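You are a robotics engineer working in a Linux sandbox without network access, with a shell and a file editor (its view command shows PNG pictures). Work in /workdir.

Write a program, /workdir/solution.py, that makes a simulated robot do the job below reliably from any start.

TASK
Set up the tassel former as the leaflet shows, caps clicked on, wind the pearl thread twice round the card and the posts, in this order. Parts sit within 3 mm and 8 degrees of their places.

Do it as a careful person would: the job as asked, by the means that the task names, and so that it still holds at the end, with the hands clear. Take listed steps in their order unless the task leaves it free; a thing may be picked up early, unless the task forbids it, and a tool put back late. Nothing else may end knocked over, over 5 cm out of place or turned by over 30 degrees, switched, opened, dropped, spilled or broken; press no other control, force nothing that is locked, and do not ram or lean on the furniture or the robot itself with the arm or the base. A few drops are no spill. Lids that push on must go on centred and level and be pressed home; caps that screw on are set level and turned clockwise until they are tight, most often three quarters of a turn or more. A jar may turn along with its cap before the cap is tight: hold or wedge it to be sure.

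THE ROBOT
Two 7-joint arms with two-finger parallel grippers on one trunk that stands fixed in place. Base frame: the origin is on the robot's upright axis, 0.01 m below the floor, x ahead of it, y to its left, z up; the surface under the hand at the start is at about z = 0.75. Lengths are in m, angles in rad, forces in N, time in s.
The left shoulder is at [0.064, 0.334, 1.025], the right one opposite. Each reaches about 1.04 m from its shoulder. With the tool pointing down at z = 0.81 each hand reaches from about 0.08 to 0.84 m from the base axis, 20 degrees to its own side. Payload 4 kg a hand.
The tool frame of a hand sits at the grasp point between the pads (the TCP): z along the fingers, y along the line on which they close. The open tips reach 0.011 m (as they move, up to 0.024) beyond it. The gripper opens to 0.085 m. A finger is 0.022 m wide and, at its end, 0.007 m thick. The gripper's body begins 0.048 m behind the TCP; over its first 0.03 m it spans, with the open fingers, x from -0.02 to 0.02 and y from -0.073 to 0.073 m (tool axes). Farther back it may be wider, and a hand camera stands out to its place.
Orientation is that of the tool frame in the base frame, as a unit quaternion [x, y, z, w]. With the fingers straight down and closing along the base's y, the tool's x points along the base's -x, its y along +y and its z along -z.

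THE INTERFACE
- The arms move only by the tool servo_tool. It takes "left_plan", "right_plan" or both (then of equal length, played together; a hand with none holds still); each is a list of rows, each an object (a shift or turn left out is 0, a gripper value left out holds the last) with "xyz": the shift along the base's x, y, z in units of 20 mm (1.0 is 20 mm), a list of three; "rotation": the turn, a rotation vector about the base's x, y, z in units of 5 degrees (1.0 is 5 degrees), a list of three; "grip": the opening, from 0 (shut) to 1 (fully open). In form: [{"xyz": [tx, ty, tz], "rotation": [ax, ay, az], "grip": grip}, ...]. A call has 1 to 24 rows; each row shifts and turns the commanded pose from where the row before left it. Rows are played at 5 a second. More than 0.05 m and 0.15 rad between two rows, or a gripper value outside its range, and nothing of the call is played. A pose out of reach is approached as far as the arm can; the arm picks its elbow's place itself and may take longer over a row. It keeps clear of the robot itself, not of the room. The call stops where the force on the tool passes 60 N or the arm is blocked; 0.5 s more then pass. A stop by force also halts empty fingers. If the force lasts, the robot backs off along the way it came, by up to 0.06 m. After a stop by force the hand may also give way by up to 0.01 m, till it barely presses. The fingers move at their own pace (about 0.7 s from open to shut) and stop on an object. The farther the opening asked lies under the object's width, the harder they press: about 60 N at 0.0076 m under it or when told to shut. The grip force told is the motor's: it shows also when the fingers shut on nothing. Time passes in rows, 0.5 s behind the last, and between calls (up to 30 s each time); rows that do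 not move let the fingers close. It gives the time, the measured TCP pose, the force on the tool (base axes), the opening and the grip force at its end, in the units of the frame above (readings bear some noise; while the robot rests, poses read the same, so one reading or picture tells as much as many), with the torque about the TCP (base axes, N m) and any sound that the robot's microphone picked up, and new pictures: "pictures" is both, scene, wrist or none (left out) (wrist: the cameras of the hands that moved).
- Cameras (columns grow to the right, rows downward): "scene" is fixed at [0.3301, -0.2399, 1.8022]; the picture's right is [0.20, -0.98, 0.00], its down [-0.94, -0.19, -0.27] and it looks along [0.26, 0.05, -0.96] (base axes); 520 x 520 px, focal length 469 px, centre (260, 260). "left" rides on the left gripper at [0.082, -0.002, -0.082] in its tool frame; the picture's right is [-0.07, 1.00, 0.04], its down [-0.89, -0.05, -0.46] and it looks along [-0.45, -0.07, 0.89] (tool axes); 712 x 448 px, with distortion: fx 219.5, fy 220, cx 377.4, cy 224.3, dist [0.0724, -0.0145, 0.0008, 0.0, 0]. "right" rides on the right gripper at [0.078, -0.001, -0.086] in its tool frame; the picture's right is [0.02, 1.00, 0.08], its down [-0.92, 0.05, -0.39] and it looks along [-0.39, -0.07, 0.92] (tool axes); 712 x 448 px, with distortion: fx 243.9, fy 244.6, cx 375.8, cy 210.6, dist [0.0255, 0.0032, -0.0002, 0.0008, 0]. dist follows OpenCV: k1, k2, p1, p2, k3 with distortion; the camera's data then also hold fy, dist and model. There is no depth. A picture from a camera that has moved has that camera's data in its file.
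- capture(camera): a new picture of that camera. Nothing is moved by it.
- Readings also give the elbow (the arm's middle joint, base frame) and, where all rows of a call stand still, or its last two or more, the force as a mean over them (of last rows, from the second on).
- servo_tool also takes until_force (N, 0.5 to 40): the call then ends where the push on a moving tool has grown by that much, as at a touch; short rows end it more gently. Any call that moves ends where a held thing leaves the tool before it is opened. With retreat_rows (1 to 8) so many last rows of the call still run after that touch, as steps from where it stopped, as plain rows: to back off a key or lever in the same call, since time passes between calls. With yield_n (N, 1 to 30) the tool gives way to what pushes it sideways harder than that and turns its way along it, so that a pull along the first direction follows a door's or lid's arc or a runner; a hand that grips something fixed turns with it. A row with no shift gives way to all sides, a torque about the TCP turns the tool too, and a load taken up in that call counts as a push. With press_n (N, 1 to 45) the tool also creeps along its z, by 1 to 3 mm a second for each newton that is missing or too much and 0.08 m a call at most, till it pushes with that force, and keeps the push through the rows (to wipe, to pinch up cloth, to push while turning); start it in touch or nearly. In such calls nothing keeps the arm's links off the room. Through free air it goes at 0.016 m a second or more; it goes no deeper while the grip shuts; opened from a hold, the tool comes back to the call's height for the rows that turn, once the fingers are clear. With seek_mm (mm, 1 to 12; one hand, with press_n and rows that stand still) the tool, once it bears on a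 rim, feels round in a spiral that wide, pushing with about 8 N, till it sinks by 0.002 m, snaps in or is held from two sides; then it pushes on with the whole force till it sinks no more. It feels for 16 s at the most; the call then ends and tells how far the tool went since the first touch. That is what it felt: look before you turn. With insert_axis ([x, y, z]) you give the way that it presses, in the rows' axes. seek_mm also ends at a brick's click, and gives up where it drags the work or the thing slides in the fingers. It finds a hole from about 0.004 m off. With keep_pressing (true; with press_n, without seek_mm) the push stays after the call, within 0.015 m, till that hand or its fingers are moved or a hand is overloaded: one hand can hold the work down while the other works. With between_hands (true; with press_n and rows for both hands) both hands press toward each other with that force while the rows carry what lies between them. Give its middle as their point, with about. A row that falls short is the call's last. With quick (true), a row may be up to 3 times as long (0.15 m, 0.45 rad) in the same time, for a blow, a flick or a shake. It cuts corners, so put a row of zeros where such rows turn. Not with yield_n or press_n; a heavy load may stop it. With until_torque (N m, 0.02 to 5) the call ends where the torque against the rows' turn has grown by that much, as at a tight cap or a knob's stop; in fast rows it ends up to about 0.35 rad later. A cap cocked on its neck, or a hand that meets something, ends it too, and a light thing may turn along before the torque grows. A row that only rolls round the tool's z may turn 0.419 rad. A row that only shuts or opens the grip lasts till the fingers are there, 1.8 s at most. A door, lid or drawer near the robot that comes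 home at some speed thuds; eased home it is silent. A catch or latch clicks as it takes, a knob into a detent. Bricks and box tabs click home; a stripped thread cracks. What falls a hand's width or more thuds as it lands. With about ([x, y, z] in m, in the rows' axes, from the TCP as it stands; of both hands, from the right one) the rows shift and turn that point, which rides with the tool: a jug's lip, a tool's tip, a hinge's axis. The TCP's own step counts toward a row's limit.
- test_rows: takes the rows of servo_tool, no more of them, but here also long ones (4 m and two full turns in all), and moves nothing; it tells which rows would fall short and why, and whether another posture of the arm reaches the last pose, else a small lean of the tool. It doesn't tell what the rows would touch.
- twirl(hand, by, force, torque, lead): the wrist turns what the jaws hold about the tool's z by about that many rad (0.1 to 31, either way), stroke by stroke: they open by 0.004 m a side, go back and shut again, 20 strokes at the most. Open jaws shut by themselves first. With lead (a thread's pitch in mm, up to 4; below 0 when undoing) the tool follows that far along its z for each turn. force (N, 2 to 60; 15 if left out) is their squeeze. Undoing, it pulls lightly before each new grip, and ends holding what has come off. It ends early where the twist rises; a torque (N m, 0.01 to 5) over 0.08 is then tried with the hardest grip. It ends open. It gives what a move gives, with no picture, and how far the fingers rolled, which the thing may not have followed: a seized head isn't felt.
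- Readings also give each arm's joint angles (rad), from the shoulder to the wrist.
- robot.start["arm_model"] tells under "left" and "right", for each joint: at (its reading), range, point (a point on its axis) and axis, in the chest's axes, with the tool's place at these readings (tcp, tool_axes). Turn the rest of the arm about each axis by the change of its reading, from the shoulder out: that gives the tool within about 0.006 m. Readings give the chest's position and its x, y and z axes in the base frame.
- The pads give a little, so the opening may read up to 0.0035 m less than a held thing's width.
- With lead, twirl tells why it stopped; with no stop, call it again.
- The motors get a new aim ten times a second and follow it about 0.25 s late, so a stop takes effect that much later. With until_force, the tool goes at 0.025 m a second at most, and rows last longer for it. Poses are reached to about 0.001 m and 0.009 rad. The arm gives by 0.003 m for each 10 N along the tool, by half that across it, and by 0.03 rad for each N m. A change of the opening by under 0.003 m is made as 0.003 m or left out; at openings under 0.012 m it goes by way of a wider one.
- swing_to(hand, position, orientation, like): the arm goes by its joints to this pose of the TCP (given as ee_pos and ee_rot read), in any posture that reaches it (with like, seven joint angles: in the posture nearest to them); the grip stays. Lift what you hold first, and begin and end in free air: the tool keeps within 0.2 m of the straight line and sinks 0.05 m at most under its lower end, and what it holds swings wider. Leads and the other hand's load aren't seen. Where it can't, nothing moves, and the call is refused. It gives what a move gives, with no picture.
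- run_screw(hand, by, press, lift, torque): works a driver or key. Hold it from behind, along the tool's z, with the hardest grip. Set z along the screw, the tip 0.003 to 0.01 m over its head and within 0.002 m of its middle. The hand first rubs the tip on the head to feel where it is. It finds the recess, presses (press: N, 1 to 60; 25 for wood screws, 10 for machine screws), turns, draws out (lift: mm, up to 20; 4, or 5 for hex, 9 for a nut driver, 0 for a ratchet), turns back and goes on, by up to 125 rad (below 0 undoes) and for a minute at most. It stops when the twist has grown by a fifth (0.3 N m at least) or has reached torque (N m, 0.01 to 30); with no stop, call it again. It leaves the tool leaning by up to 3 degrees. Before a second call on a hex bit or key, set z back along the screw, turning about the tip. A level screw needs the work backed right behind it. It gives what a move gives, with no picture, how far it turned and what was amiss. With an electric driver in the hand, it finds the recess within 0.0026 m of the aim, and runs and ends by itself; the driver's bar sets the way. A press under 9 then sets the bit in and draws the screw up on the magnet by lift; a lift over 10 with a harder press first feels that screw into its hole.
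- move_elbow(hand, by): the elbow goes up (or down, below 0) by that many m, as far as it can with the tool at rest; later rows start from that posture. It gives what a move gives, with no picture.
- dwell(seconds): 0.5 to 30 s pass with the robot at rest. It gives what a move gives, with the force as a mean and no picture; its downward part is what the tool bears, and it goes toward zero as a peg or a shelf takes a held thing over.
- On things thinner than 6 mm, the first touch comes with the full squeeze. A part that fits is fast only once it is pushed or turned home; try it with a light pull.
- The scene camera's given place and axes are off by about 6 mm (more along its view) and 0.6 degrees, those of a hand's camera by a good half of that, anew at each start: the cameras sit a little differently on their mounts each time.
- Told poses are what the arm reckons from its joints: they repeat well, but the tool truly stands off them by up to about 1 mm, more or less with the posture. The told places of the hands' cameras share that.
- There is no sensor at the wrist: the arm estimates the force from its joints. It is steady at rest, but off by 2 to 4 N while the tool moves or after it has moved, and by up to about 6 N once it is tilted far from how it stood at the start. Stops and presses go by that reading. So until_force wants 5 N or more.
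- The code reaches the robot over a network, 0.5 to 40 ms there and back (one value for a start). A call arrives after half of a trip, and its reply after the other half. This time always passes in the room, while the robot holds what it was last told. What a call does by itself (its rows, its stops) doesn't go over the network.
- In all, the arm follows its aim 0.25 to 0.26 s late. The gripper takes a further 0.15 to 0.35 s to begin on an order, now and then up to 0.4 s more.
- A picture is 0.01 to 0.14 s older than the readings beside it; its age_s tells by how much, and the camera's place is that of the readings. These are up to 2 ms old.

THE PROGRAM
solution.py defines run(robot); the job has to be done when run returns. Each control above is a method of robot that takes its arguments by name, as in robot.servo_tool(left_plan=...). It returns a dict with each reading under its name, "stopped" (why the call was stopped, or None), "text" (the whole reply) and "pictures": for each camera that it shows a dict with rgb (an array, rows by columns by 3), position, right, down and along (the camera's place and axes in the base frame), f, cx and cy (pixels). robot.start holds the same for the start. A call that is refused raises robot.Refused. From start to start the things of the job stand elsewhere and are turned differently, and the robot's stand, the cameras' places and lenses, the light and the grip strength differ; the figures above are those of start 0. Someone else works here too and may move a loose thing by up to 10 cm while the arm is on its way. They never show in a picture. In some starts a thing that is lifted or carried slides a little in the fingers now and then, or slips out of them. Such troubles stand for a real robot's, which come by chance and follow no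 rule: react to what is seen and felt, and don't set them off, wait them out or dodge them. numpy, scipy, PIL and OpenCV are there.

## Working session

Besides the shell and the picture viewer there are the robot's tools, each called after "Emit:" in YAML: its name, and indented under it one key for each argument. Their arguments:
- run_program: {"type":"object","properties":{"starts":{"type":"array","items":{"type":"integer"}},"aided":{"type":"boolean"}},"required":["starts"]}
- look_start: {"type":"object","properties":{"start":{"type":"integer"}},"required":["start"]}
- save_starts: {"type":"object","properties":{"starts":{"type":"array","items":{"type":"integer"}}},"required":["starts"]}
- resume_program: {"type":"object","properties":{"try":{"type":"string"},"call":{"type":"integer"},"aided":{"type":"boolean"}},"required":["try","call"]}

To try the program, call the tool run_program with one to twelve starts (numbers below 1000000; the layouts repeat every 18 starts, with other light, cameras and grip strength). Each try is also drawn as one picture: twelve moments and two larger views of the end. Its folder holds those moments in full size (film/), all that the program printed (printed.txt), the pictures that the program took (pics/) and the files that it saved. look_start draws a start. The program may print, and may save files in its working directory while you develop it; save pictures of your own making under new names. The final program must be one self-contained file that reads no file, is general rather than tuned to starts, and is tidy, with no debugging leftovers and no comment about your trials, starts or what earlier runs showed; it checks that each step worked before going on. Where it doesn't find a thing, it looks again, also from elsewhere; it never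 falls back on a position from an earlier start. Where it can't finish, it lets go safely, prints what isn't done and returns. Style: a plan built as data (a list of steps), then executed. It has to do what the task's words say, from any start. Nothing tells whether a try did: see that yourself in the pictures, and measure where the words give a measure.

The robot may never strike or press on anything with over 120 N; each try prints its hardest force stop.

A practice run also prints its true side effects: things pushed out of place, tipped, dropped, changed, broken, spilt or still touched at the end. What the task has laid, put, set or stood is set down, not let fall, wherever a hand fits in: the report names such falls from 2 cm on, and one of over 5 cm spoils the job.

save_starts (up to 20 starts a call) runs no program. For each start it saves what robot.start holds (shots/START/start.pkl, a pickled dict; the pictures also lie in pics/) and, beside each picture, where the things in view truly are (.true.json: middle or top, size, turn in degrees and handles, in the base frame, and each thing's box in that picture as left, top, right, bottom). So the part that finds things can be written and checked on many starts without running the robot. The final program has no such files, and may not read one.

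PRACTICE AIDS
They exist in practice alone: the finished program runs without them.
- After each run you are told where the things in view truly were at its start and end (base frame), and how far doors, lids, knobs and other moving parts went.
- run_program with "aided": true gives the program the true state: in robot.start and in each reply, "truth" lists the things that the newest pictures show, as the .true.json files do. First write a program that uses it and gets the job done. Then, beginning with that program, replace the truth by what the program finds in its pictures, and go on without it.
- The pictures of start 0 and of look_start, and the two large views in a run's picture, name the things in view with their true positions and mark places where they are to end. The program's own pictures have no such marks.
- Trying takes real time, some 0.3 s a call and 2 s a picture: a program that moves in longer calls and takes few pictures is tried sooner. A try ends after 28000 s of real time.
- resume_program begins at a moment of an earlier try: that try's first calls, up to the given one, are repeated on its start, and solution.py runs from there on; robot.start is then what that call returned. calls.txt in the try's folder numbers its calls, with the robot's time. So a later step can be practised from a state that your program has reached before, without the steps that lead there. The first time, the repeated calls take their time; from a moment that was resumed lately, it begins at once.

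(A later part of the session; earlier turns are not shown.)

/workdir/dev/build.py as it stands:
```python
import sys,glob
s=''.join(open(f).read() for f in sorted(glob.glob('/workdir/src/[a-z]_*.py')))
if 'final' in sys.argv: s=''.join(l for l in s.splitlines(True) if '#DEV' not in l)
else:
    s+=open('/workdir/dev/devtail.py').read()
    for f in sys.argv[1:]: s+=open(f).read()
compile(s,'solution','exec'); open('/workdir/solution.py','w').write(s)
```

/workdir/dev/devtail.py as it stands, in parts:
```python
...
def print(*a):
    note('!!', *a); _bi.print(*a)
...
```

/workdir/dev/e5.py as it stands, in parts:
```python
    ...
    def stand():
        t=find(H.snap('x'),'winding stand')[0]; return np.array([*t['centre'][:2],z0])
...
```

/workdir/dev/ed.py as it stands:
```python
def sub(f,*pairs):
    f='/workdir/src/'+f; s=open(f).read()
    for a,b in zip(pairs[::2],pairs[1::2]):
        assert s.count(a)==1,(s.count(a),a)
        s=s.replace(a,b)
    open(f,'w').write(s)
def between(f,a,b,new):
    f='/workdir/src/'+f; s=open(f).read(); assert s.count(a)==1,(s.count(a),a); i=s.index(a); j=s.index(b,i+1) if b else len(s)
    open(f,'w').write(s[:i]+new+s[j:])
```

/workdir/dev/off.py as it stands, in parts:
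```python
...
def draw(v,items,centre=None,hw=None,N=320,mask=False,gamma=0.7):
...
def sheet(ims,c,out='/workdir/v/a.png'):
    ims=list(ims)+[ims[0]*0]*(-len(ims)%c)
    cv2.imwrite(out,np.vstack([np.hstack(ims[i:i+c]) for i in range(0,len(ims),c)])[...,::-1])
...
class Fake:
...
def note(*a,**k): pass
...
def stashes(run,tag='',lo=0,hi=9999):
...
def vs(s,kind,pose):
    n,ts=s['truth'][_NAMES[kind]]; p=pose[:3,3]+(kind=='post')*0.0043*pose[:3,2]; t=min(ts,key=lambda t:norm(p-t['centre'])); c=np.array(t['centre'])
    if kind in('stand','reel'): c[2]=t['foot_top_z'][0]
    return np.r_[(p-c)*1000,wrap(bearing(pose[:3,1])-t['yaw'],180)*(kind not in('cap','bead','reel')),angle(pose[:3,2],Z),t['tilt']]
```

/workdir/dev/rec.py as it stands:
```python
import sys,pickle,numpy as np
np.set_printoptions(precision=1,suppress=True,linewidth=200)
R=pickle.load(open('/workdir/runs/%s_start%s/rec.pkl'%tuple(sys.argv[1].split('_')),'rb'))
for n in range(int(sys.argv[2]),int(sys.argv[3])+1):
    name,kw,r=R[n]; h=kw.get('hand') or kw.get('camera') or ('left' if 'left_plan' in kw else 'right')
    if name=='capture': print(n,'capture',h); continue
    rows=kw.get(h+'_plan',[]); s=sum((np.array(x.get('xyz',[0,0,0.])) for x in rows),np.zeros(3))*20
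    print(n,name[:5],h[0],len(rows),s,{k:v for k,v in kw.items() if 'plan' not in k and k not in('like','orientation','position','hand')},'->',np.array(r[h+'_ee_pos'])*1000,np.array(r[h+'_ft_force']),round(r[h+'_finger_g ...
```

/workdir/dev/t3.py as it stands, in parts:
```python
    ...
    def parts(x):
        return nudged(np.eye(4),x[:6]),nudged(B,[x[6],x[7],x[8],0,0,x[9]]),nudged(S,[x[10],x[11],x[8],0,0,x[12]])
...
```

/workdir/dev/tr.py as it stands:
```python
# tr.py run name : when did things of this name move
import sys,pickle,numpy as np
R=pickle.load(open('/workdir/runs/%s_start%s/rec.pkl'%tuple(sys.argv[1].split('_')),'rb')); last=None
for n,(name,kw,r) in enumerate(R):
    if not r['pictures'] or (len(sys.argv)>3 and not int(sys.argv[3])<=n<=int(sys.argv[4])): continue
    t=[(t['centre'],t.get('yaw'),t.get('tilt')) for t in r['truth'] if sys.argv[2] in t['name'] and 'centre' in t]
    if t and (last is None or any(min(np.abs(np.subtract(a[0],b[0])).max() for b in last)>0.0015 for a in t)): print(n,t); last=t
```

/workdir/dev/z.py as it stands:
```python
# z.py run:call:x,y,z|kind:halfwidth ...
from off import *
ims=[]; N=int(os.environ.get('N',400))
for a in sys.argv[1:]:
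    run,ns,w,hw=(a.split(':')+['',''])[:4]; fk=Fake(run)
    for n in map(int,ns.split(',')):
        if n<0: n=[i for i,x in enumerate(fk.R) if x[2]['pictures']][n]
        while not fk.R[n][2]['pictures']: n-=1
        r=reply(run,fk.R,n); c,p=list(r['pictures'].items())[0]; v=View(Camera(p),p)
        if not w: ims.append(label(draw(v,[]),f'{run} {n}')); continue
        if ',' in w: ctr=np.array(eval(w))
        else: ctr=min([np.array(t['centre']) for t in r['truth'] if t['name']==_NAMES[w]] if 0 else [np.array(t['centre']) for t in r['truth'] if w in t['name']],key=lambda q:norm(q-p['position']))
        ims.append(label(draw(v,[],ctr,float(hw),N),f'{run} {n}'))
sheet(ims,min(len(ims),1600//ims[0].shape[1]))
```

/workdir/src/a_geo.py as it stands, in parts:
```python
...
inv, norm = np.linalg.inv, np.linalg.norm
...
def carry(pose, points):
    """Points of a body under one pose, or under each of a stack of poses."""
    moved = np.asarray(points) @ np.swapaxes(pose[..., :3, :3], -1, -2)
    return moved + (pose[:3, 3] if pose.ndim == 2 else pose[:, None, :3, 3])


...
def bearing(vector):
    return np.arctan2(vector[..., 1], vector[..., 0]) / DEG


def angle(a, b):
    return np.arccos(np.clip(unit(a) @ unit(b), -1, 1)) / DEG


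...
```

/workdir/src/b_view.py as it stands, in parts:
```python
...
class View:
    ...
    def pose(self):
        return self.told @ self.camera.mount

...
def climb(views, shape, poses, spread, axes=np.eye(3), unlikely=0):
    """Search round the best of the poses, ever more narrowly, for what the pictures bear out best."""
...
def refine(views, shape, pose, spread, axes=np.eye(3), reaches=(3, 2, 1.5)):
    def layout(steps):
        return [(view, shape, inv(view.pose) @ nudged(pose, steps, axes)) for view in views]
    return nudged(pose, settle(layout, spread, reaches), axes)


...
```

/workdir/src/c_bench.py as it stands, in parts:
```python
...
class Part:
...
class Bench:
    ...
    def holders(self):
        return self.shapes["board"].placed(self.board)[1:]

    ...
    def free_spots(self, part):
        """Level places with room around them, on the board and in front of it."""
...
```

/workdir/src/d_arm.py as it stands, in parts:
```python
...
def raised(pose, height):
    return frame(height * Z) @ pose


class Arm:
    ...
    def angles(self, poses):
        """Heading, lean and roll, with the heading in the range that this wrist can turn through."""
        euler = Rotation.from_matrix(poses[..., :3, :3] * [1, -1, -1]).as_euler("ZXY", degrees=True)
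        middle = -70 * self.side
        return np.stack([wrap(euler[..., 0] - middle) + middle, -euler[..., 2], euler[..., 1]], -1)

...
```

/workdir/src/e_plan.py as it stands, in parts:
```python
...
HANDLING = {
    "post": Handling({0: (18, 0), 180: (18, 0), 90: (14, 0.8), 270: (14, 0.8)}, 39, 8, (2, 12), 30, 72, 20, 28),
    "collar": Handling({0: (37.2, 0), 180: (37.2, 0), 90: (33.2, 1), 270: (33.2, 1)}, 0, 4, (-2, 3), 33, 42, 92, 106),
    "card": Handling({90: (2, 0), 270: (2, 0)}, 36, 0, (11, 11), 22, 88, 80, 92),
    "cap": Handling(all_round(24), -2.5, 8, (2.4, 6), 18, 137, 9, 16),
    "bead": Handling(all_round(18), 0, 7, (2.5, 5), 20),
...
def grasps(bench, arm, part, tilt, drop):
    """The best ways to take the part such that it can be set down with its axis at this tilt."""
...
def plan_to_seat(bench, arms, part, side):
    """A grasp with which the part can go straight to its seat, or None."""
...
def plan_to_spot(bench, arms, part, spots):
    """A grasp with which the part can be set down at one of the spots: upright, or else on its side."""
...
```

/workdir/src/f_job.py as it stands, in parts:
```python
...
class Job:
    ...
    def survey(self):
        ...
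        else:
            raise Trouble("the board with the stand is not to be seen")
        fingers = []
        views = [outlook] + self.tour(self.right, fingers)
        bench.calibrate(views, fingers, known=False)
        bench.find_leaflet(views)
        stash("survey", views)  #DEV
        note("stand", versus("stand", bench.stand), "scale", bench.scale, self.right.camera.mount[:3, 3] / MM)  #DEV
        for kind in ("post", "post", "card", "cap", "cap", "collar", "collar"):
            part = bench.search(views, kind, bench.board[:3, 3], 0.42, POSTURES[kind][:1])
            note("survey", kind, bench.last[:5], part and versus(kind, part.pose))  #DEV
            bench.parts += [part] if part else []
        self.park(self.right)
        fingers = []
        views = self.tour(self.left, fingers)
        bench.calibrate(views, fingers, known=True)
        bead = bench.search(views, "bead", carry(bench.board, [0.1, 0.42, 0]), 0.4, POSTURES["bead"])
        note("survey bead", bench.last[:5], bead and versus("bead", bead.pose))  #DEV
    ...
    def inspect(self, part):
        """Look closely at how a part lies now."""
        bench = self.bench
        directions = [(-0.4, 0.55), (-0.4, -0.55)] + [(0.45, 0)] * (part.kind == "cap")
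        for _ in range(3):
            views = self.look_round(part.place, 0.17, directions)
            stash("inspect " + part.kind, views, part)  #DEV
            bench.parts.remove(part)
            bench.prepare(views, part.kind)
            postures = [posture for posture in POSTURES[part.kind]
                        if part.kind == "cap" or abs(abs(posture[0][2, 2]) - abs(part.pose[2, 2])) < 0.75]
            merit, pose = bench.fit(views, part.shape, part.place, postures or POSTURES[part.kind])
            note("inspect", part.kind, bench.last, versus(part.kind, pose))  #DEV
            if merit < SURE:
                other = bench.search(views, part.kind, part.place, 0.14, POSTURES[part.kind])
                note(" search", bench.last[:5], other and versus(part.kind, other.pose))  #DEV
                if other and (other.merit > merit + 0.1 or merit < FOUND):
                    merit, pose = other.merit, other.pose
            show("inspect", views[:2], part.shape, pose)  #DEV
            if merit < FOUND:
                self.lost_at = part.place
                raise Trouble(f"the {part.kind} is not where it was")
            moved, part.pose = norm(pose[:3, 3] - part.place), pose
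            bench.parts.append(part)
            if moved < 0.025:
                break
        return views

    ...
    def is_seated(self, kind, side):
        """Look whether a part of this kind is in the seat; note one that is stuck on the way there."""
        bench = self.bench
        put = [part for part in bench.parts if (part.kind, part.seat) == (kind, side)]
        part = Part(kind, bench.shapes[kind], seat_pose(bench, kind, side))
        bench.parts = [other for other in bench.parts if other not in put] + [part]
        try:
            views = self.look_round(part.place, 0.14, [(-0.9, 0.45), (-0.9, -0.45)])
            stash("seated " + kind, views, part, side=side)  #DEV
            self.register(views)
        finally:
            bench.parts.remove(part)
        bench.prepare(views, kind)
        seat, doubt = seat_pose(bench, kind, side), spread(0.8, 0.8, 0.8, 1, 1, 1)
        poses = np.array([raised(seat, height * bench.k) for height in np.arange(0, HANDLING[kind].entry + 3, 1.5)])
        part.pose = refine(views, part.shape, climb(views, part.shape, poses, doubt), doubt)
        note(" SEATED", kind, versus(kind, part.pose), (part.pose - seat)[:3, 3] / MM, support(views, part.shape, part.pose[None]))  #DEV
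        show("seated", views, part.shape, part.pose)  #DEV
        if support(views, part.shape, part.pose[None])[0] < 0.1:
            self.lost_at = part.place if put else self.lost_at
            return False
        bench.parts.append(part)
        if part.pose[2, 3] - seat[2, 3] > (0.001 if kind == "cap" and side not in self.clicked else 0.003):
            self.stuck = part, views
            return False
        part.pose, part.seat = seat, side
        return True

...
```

View /workdir/v/a.png

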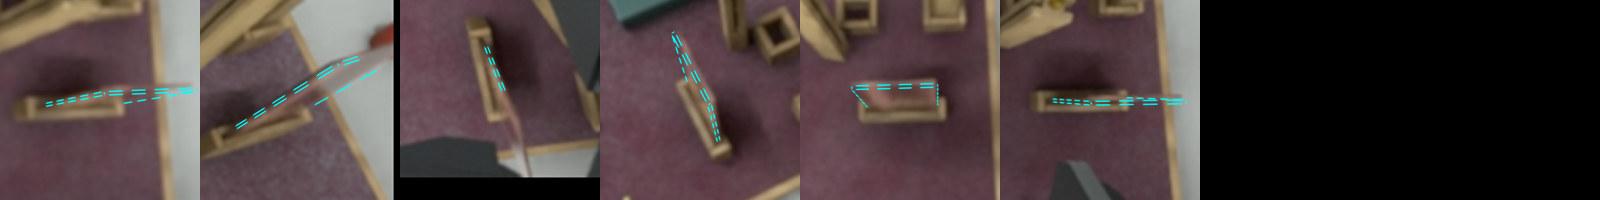

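```bash
cd /workdir/dev && python3 - <<'E'
from ed import *
sub('f_job.py','''        for kind in ("post", "post", "card", "cap", "cap", "collar", "collar"):
''','''        # The card shows only its edge from up here: its holder counts as filled until it is looked at closely.
        bench.parts.append(Part("card", bench.shapes["card"], raised(bench.holders()[2][0], 32 * bench.k)))
        for kind in ("post", "post", "cap", "cap", "collar", "collar"):
''','''[(0.45, 0)] * (part.kind == "cap")''','''[(0.5, 0)] * (part.kind in ("cap", "card"))''',
'''        part.pose = refine(views, part.shape, climb(views, part.shape, poses, doubt), doubt)
        note(" SEATED"''','''        part.pose = refine(views, part.shape, climb(views, part.shape, poses, doubt, unlikely=0.05 * (heights > 0)), doubt)
        note(" SEATED"''',
'''        poses = np.array([raised(seat, height * bench.k) for height in np.arange(0, HANDLING[kind].entry + 3, 1.5)])
''','''        heights = np.arange(0, HANDLING[kind].entry + 3, 1.5) * bench.k
        poses = np.array([raised(seat, height) for height in heights])
''')
sub('e_plan.py','30, 72, 20, 28)','30, 72, 20, 40)')
E
cat > t18.py <<'E'
from off import *
for s,job,V,part in stashes('010_0','plan post'):
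    b=job.bench
    print(s['n'],part.place,angle(part.pose[:3,2],Z),bearing(part.pose[:3,2]),carry(inv(b.stand),part.place)*1000,part.pose[2,:3],vs(s,'post',part.pose))
    g=plan_to_seat(b,job.arms,part,1); print(' seat',g and (g.cost,g.arm.name,g.arm.angles(g.pick),g.end_lean))
    if not g:
        g=plan_to_spot(b,job.arms,part,b.free_spots(part)); print(' spot',g and (g.cost,g.arm.name,g.arm.angles(g.pick),g.end_lean), [len(grasps(b,a,part,0,.002)) for a in job.arms])
E
python3 t18.py; python3 build.py
```

```text
38 [ 0.65 -0.35  0.81] 0.06468516657912589 -128.02442447538886 [  23.58 -102.67   52.69] [0. 0. 1.] [ 0.61 -0.02 -0.59 -0.91  0.06  0.  ]
 seat (np.float64(0.07064084022765893), 'right', array([-9.91, 30.  ,  0.06]), np.float64(29.96951933543005))
67 [ 0.68 -0.42  0.81] 0.08718468227075324 93.41794990983581 [  49.97 -179.21   52.15] [-0. -0.  1.] [ 1.1   0.39 -0.96 -0.29  0.09  0.  ]
 seat (np.float64(0.2068948091835806), 'right', array([ 3.71, 30.  , -0.09]), np.float64(30.00045176435276))
87 [ 0.59 -0.35  0.77] 89.94438253478305 145.06225507421473 [-33.54 -98.83   7.71] [-1.   -0.01  0.  ] [ 0.68  0.66  0.3   0.06 89.94 90.  ]
 seat None
 spot None [0, 0]
95 [ 0.59 -0.35  0.76] 90.27469195583794 -34.93620034873486 [-33.79 -98.72   7.  ] [-1.   -0.01 -0.  ] [ 7.47 -4.16 -0.44  0.07 90.27 90.  ]
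 seat None
 spot None [0, 0]
103 [ 0.59 -0.35  0.76] 89.76794274617654 145.09563294787682 [-33.56 -98.97   7.32] [-1. -0.  0.] [ 0.66  0.53 -0.07  0.09 89.77 90.  ]
 seat (np.float64(7.424458792554978), 'left', array([-34.91,  55.  ,   0.26]), np.float64(-34.76794042261366))
```

Emit:
run_program:
  starts: [2,8]
  aided: true

```text
start 2: the program ran to its end; ended at 661 s after 325 calls; force stops 0; side effects: none; picture: runs/011_start2/film.png
truly, at the start (base frame, m): grooved post middle [0.673, -0.264, 0.8], turned 86.0 degrees; post collar middle [0.58, 0.04, 0.749], turned 84.0 degrees; grooved post middle [0.669, -0.325, 0.8], turned 86.0 degrees; post collar middle [0.487, -0.022, 0.739], turned -68.0 degrees; laminate former card middle [0.602, -0.29, 0.781], turned -94.0 degrees; red post cap middle [0.531, -0.11, 0.751], turned 33.0 degrees; red post cap middle [0.525, -0.412, 0.742], turned 81.0 degrees; pearl thread middle [0.761, 0.244, 0.737]; card top [0.631, -0.083, 0.817], turned 79.0 degrees; pink kurti middle [0.599, -0.666, 0.765], its own corners (two of the hem, then the upper outer ends) [[0.599, -0.586, 0.735], [0.603, -0.659, 0.735], [0.497, -0.708, 0.735], [0.679, -0.616, 0.735]], the middle of its top edge [0.57, -0.748, 0.739], 20% lying open; winding stand middle [0.625, -0.11, 0.76], turned -101.0 degrees; maroon winding board middle [0.616, -0.133, 0.747], turned -94.0 degrees; yellow thumb nut middle [0.722, -0.345, 1.39], turned 86.0 degrees
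truly, at the end (base frame, m): grooved post middle [0.619, -0.137, 0.815], turned 79.0 degrees; post collar middle [0.62, -0.138, 0.783], turned 79.0 degrees; grooved post middle [0.631, -0.083, 0.815], turned 79.0 degrees; post collar middle [0.631, -0.083, 0.783], turned -101.0 degrees; laminate former card middle [0.625, -0.11, 0.826], turned -103.0 degrees; red post cap middle [0.618, -0.136, 0.873], turned 86.0 degrees; red post cap middle [0.631, -0.083, 0.873], turned 119.0 degrees; pearl thread middle [0.699, -0.031, 0.766]; card top [0.631, -0.083, 0.817], turned 79.0 degrees; pink kurti middle [0.599, -0.666, 0.765], its own corners (two of the hem, then the upper outer ends) [[0.599, -0.586, 0.735], [0.603, -0.659, 0.735], [0.497, -0.708, 0.735], [0.679, -0.616, 0.735]], the middle of its top edge [0.57, -0.748, 0.739], 20% lying open; teal end bead middle [0.539, -0.182, 0.751], turned -37.0 degrees; maroon winding board middle [0.617, -0.133, 0.747], turned -94.0 degrees
The former is set up and the thread is wound twice round it.

start 8: the program ran to its end; ended at 674 s after 305 calls; force stops 0; side effects: none; picture: runs/011_start8/film.png
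truly, at the start (base frame, m): grooved post middle [0.708, -0.287, 0.816], turned 89.0 degrees; post collar middle [0.576, 0.067, 0.762], turned -109.0 degrees; grooved post middle [0.711, -0.351, 0.816], turned 92.0 degrees; post collar middle [0.511, -0.232, 0.76], turned -75.0 degrees; laminate former card middle [0.637, -0.322, 0.796], turned -88.0 degrees; red post cap middle [0.526, -0.348, 0.765], turned 157.0 degrees; red post cap middle [0.527, -0.141, 0.765], turned -152.0 degrees; pearl thread middle [0.726, 0.211, 0.751]; card top [0.625, -0.129, 0.833], turned 94.0 degrees; teal end bead middle [0.625, 0.259, 0.756], turned -1.0 degrees; winding stand middle [0.626, -0.159, 0.774], turned -86.0 degrees; maroon winding board middle [0.634, -0.156, 0.76], turned -88.0 degrees; pink kurti middle [0.675, -0.688, 0.778], its own corners (two of the hem, then the upper outer ends) [[0.667, -0.609, 0.748], [0.678, -0.681, 0.747], [0.578, -0.741, 0.747], [0.749, -0.63, 0.747]], the middle of its top edge [0.655, -0.773, 0.751], 20% lying open; reel holder middle [0.886, 0.231, 0.769], turned -53.0 degrees
truly, at the end (base frame, m): grooved post middle [0.629, -0.187, 0.832], turned 94.0 degrees; post collar middle [0.625, -0.129, 0.798], turned -87.0 degrees; grooved post middle [0.625, -0.13, 0.832], turned 93.0 degrees; post collar middle [0.628, -0.188, 0.798], turned -87.0 degrees; laminate former card middle [0.627, -0.158, 0.843], turned -87.0 degrees; red post cap middle [0.629, -0.187, 0.893], turned -106.0 degrees; red post cap middle [0.625, -0.13, 0.893], turned -70.0 degrees; pearl thread middle [0.681, -0.059, 0.781]; card top [0.625, -0.129, 0.833], turned 94.0 degrees; teal end bead middle [0.533, -0.219, 0.764], turned 163.0 degrees; pink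 kurti middle [0.675, -0.688, 0.778], its own corners (two of the hem, then the upper outer ends) [[0.667, -0.609, 0.748], [0.678, -0.681, 0.747], [0.578, -0.741, 0.747], [0.749, -0.63, 0.747]], the middle of its top edge [0.655, -0.773, 0.751], 20% lying open; winding stand middle [0.627, -0.158, 0.774], turned -86.0 degrees; maroon winding board middle [0.634, -0.156, 0.76], turned -88.0 degrees
The former is set up and the thread is wound twice round it.
```

```bash
cd /workdir/dev && grep -A40 "== thread" ../runs/011_start2/log.txt | cut -c1-170; grep -E "!!|click|END" ../runs/011_start2/log.txt ../runs/011_start8/log.txt | cut -c1-140; python3 - <<'E'
from off import *
ims=[]
for run in ('011_2','011_8'):
    for s,job,V,part in stashes(run,'wound'):
        ims+=[draw(v,[],job.bench.stand[:3,3]+0.06*Z,0.1,500) for v in V]
sheet(ims,3)
E
```

```text
#270 == thread wound twice round
#275 inspect bead [1.18] <-0.9 0.0 -0.2 y0 t89/0>
#275  plan True right 1.60 [74.3 40.0 0.00] 40.0 31.0 0
#279  over <-1.3 -0.2 -0.2 y0 t89/0> [1.04]
#281  gap 17.3 17.0 [-0.27 0.75 0.97]
#288  wind 56.0 17.3 [0.40 -0.10 -0.10] <-0.7 -0.7 -0.1 y-0 t0/0> <-0.4 -0.3 -0.4 y0 t103/14>
#290  wind -29.4 17.3 [2.2 0.20 -0.90] <-0.7 -0.7 -0.1 y-0 t0/0> <-0.6 0.2 -0.4 y0 t104/15>
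#292  wind -105.5 17.3 [0.80 -2.4 -0.70] <-0.7 -0.7 -0.1 y-0 t0/0> <-1.0 0.2 -0.3 y0 t104/14>
#294  wind -218.4 17.3 [0.00 0.00 -0.40] <-0.7 -0.7 -0.1 y-0 t0/0> <-1.0 -0.3 -0.1 y0 t104/14>
#296  wind -300.9 17.3 [1.20 -1.00 -0.80] <-0.7 -0.7 -0.1 y-0 t0/0> <-0.0 -0.2 -0.5 y0 t104/15>
#298  wind -386.0 17.3 [0.50 -1.00 -0.60] <-0.7 -0.7 -0.1 y-0 t0/0> <-0.4 -0.0 -0.4 y0 t103/14>
#300  wind -462.4 17.3 [-0.20 -1.90 -0.90] <-0.7 -0.7 -0.1 y-0 t0/0> <-1.1 -0.1 -0.2 y0 t104/15>
#302  wind -573.5 17.3 [-1.30 -1.40 -1.60] <-0.7 -0.7 -0.1 y-0 t0/0> <-0.3 0.1 -0.4 y0 t104/14>
#304  wind -657.8 17.3 [-0.30 1.30 0.00] <-0.7 -0.7 -0.1 y-0 t0/0> <-0.9 0.0 -0.1 y0 t104/14>
#306  wind -742.4 17.3 [1.30 -0.70 0.10] <-0.7 -0.7 -0.1 y-0 t0/0> <-1.2 0.7 -0.1 y0 t104/14>
#308  wind -804.0 17.3 [0.80 -0.50 -0.30] <-0.7 -0.7 -0.1 y-0 t0/0> <-0.4 -0.2 -0.1 y0 t104/14>
#317 inspect bead [1.06] <-1.2 -0.4 0.4 y-0 t89/0>
#324  WOUND -849.4
#324 == hands clear
#325 !! The former is set up and the thread is wound twice round it.
#325 END clock 660.8 cpu 76.4 wall 1062.8
../runs/011_start2/log.txt:#215 == cap clicked on the right post
../runs/011_start2/log.txt:#234  click snap [1.50 1.80 -1.10] [-1.30 -2.2 3.2] stopped in row 12 (right hand): the force on the tool changed
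../runs/011_start2/log.txt:#242 == cap clicked on the left post
../runs/011_start2/log.txt:#262  click snap [1.70 2.7 -1.50] [-2.1 -2.5 4.2] stopped in row 12 (right hand): the force on the tool changed b
../runs/011_start2/log.txt:#325 !! The former is set up and the thread is wound twice round it.
../runs/011_start2/log.txt:#325 END clock 660.8 cpu 76.4 wall 1062.8
../runs/011_start8/log.txt:#181 == cap clicked on the right post
../runs/011_start8/log.txt:#201  click None [0.50 0.80 -0.10] [0.70 0.10 5.5] stopped in row 11 (right hand): the force on the tool changed 
../runs/011_start8/log.txt:#202  click snap [-0.10 -0.10 -2.3] [-0.60 -0.10 4.6] stopped in row 8 (right hand): the force on the tool change
../runs/011_start8/log.txt:#210 == cap clicked on the left post
../runs/011_start8/log.txt:#236  click snap [1.00 0.90 -1.40] [-0.20 0.50 3.6] stopped in row 12 (right hand): the force on the tool changed
../runs/011_start8/log.txt:#305 !! The former is set up and the thread is wound twice round it.
../runs/011_start8/log.txt:#305 END clock 673.7 cpu 81.6 wall 998.6
```

View /workdir/v/a.png

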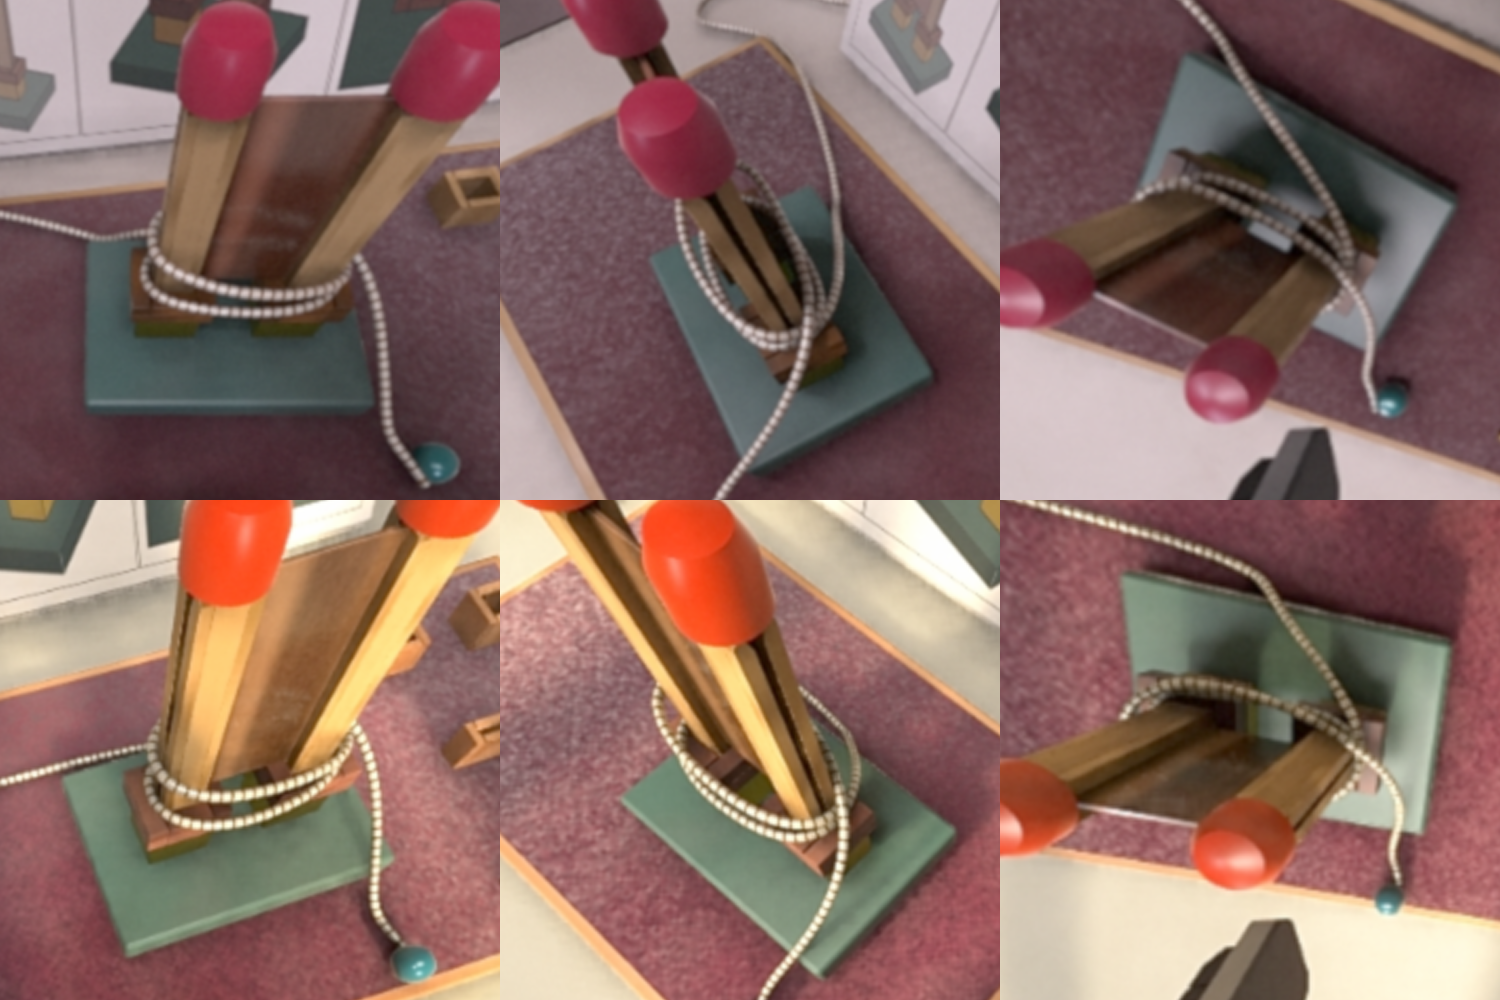

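```bash
cd /workdir/dev && python3 - <<'E'
from off import *
for run in ('011_2','011_8'):
    R=Fake(run).R
    seen={}
    for x in R:
        for t in x[2].get('truth') or []: seen[t['name']]=t
    for k,t in seen.items():
        if k in('card','pearl thread','laminate former card','winding stand','post collar'): print({a:b for a,b in t.items() if a!='box'})
E
```

```text
{'name': 'post collar', 'centre': [0.631, -0.083, 0.783], 'size': [0.035, 0.031, 0.011], 'yaw': -101.0, 'tilt': 0, 'foot_top_z': [0.777, 0.788]}
{'name': 'laminate former card', 'centre': [0.625, -0.11, 0.826], 'size': [0.045, 0.002, 0.075], 'yaw': -103.0, 'tilt': 1, 'foot_top_z': [0.788, 0.864]}
{'name': 'pearl thread', 'centre': [0.699, -0.031, 0.766], 'corners': [[0.53, -0.175, 0.751], [0.53, -0.175, 0.751], [0.91, 0.086, 0.744], [0.752, 0.157, 0.735]], 'top_z': 0.811}
{'name': 'card', 'top': [0.631, -0.083, 0.817], 'size': [0.008, 0.075], 'yaw': 79.0}
{'name': 'winding stand', 'centre': [0.626, -0.11, 0.76], 'size': [0.132, 0.094, 0.034], 'yaw': -101.0, 'tilt': 0, 'foot_top_z': [0.743, 0.777]}
{'name': 'post collar', 'centre': [0.628, -0.188, 0.798], 'size': [0.037, 0.033, 0.012], 'yaw': -87.0, 'tilt': 0, 'foot_top_z': [0.792, 0.803]}
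{'name': 'laminate former card', 'centre': [0.627, -0.158, 0.843], 'size': [0.048, 0.002, 0.079], 'yaw': -87.0, 'tilt': 0, 'foot_top_z': [0.803, 0.883]}
{'name': 'pearl thread', 'centre': [0.681, -0.059, 0.781], 'corners': [[0.542, -0.222, 0.759], [0.608, -0.217, 0.794], [0.9, 0.209, 0.769], [0.898, 0.215, 0.769]], 'top_z': 0.824}
{'name': 'card', 'top': [0.625, -0.129, 0.833], 'size': [0.008, 0.079], 'yaw': 94.0}
{'name': 'winding stand', 'centre': [0.627, -0.158, 0.774], 'size': [0.139, 0.099, 0.036], 'yaw': -86.0, 'tilt': 0, 'foot_top_z': [0.756, 0.792]}
```

View /workdir/runs/011_start8/film.png

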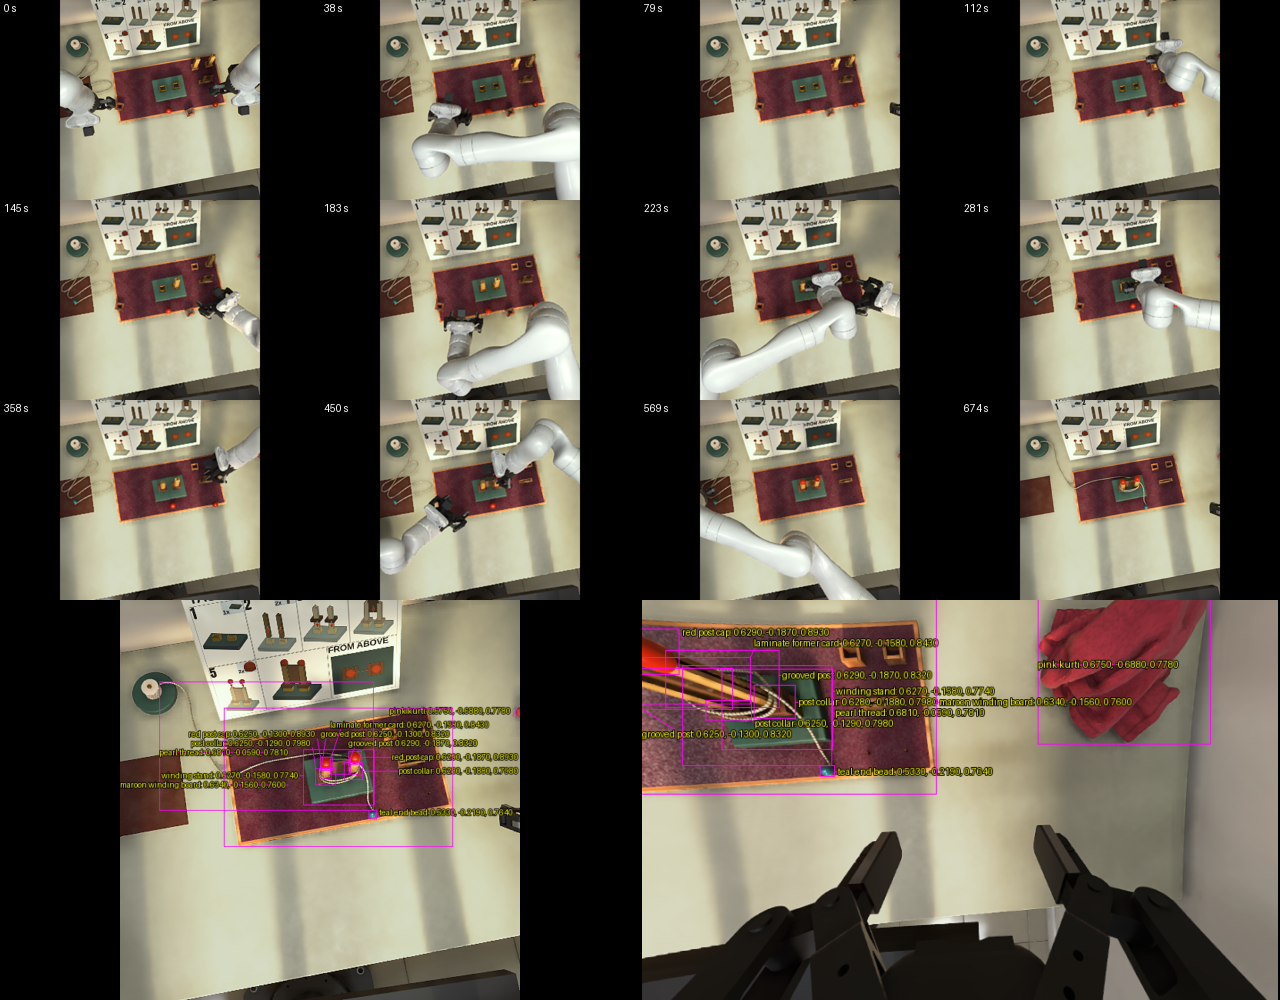

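```bash
cd /workdir/dev && python3 rec.py 011_2 308 315; python3 tr.py 011_2 bead 305 330; python3 rec.py 011_8 287 296; python3 tr.py 011_8 bead 285 330; python3 z.py 011_8:264,270,278,286:0.63,-0.15,0.8:0.17
```

```text
308 capture left
309 servo r 12 [-53.5  28.1 -54. ] {} -> [ 532.2 -180.   800.4] [ 1.  -1.4 -0.7] 17.3 34.4   
310 servo r 12 [  0.9   0.1 -32.5] {'until_force': 5} -> [ 533.9 -180.4  771. ] [ 0.3 -1.5 -0.1] 17.3 34.2 stopped in row 12 (right hand): the force on the t  
311 servo r 1 [0. 0. 0.] {} -> [ 534.  -180.5  770.9] [ 0.  -1.4 -0.1] 24.0 0.0   
312 servo r 5 [ 0.  0. 60.] {} -> [ 533.2 -180.5  831.3] [-0.7 -1.  -1.7] 24.0 0.0   
313 servo l 15 [-142.3  241.5  126.4] {} -> [470.2 339.9 990.7] [ 0.5  1.9 -2.5] 85.2 0.0   
314 servo r 8 [-65.2 104.7 -18.4] {} -> [468.1 -75.5 812.6] [ 0.7 -0.5 -0.7] 85.2 0.0   
315 capture right
306 [([0.664, -0.218, 0.833], 41.0, 14)]
308 [([0.588, -0.208, 0.833], 41.0, 14)]
315 [([0.539, -0.182, 0.751], -37.0, 0)]
287 servo r 5 [ 0.  0. 60.] {} -> [ 559.6 -252.4  843.9] [1.3 0.  1.3] 24.8 0.1   
288 servo l 14 [-81.4 297.2  85. ] {} -> [470.2 340.1 989.9] [-0.2 -0.4  1.6] 85.3 0.1   
289 servo r 14 [-53.  126.  -18.3] {} -> [ 506.3 -126.2  825.1] [ 1.7 -0.3  0.9] 85.3 0.1   
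290 capture right
291 servo r 22 [  37.9 -255.2   -0.1] {} -> [ 544.5 -380.7  824.8] [1.  0.3 0.9] 85.3 0.1   
292 capture right
293 servo r 22 [-75.2 281.3   1.5] {} -> [ 469.1 -100.2  826.6] [ 0.9 -0.3  1.1] 85.3 0.1   
294 capture right
295 move_ r 0 [0. 0. 0.] {'by': -0.10587366886355198} -> [ 469.6 -100.7  826.9] [3.4 0.1 0.9] 85.3 0.1   
296 servo r 22 [  55.9 -251.    -0.3] {} -> [ 525.8 -350.8  825.8] [ 0.6  1.2 -0.2] 85.3 0.1   
290 [([0.533, -0.219, 0.764], 163.0, 67)]
```

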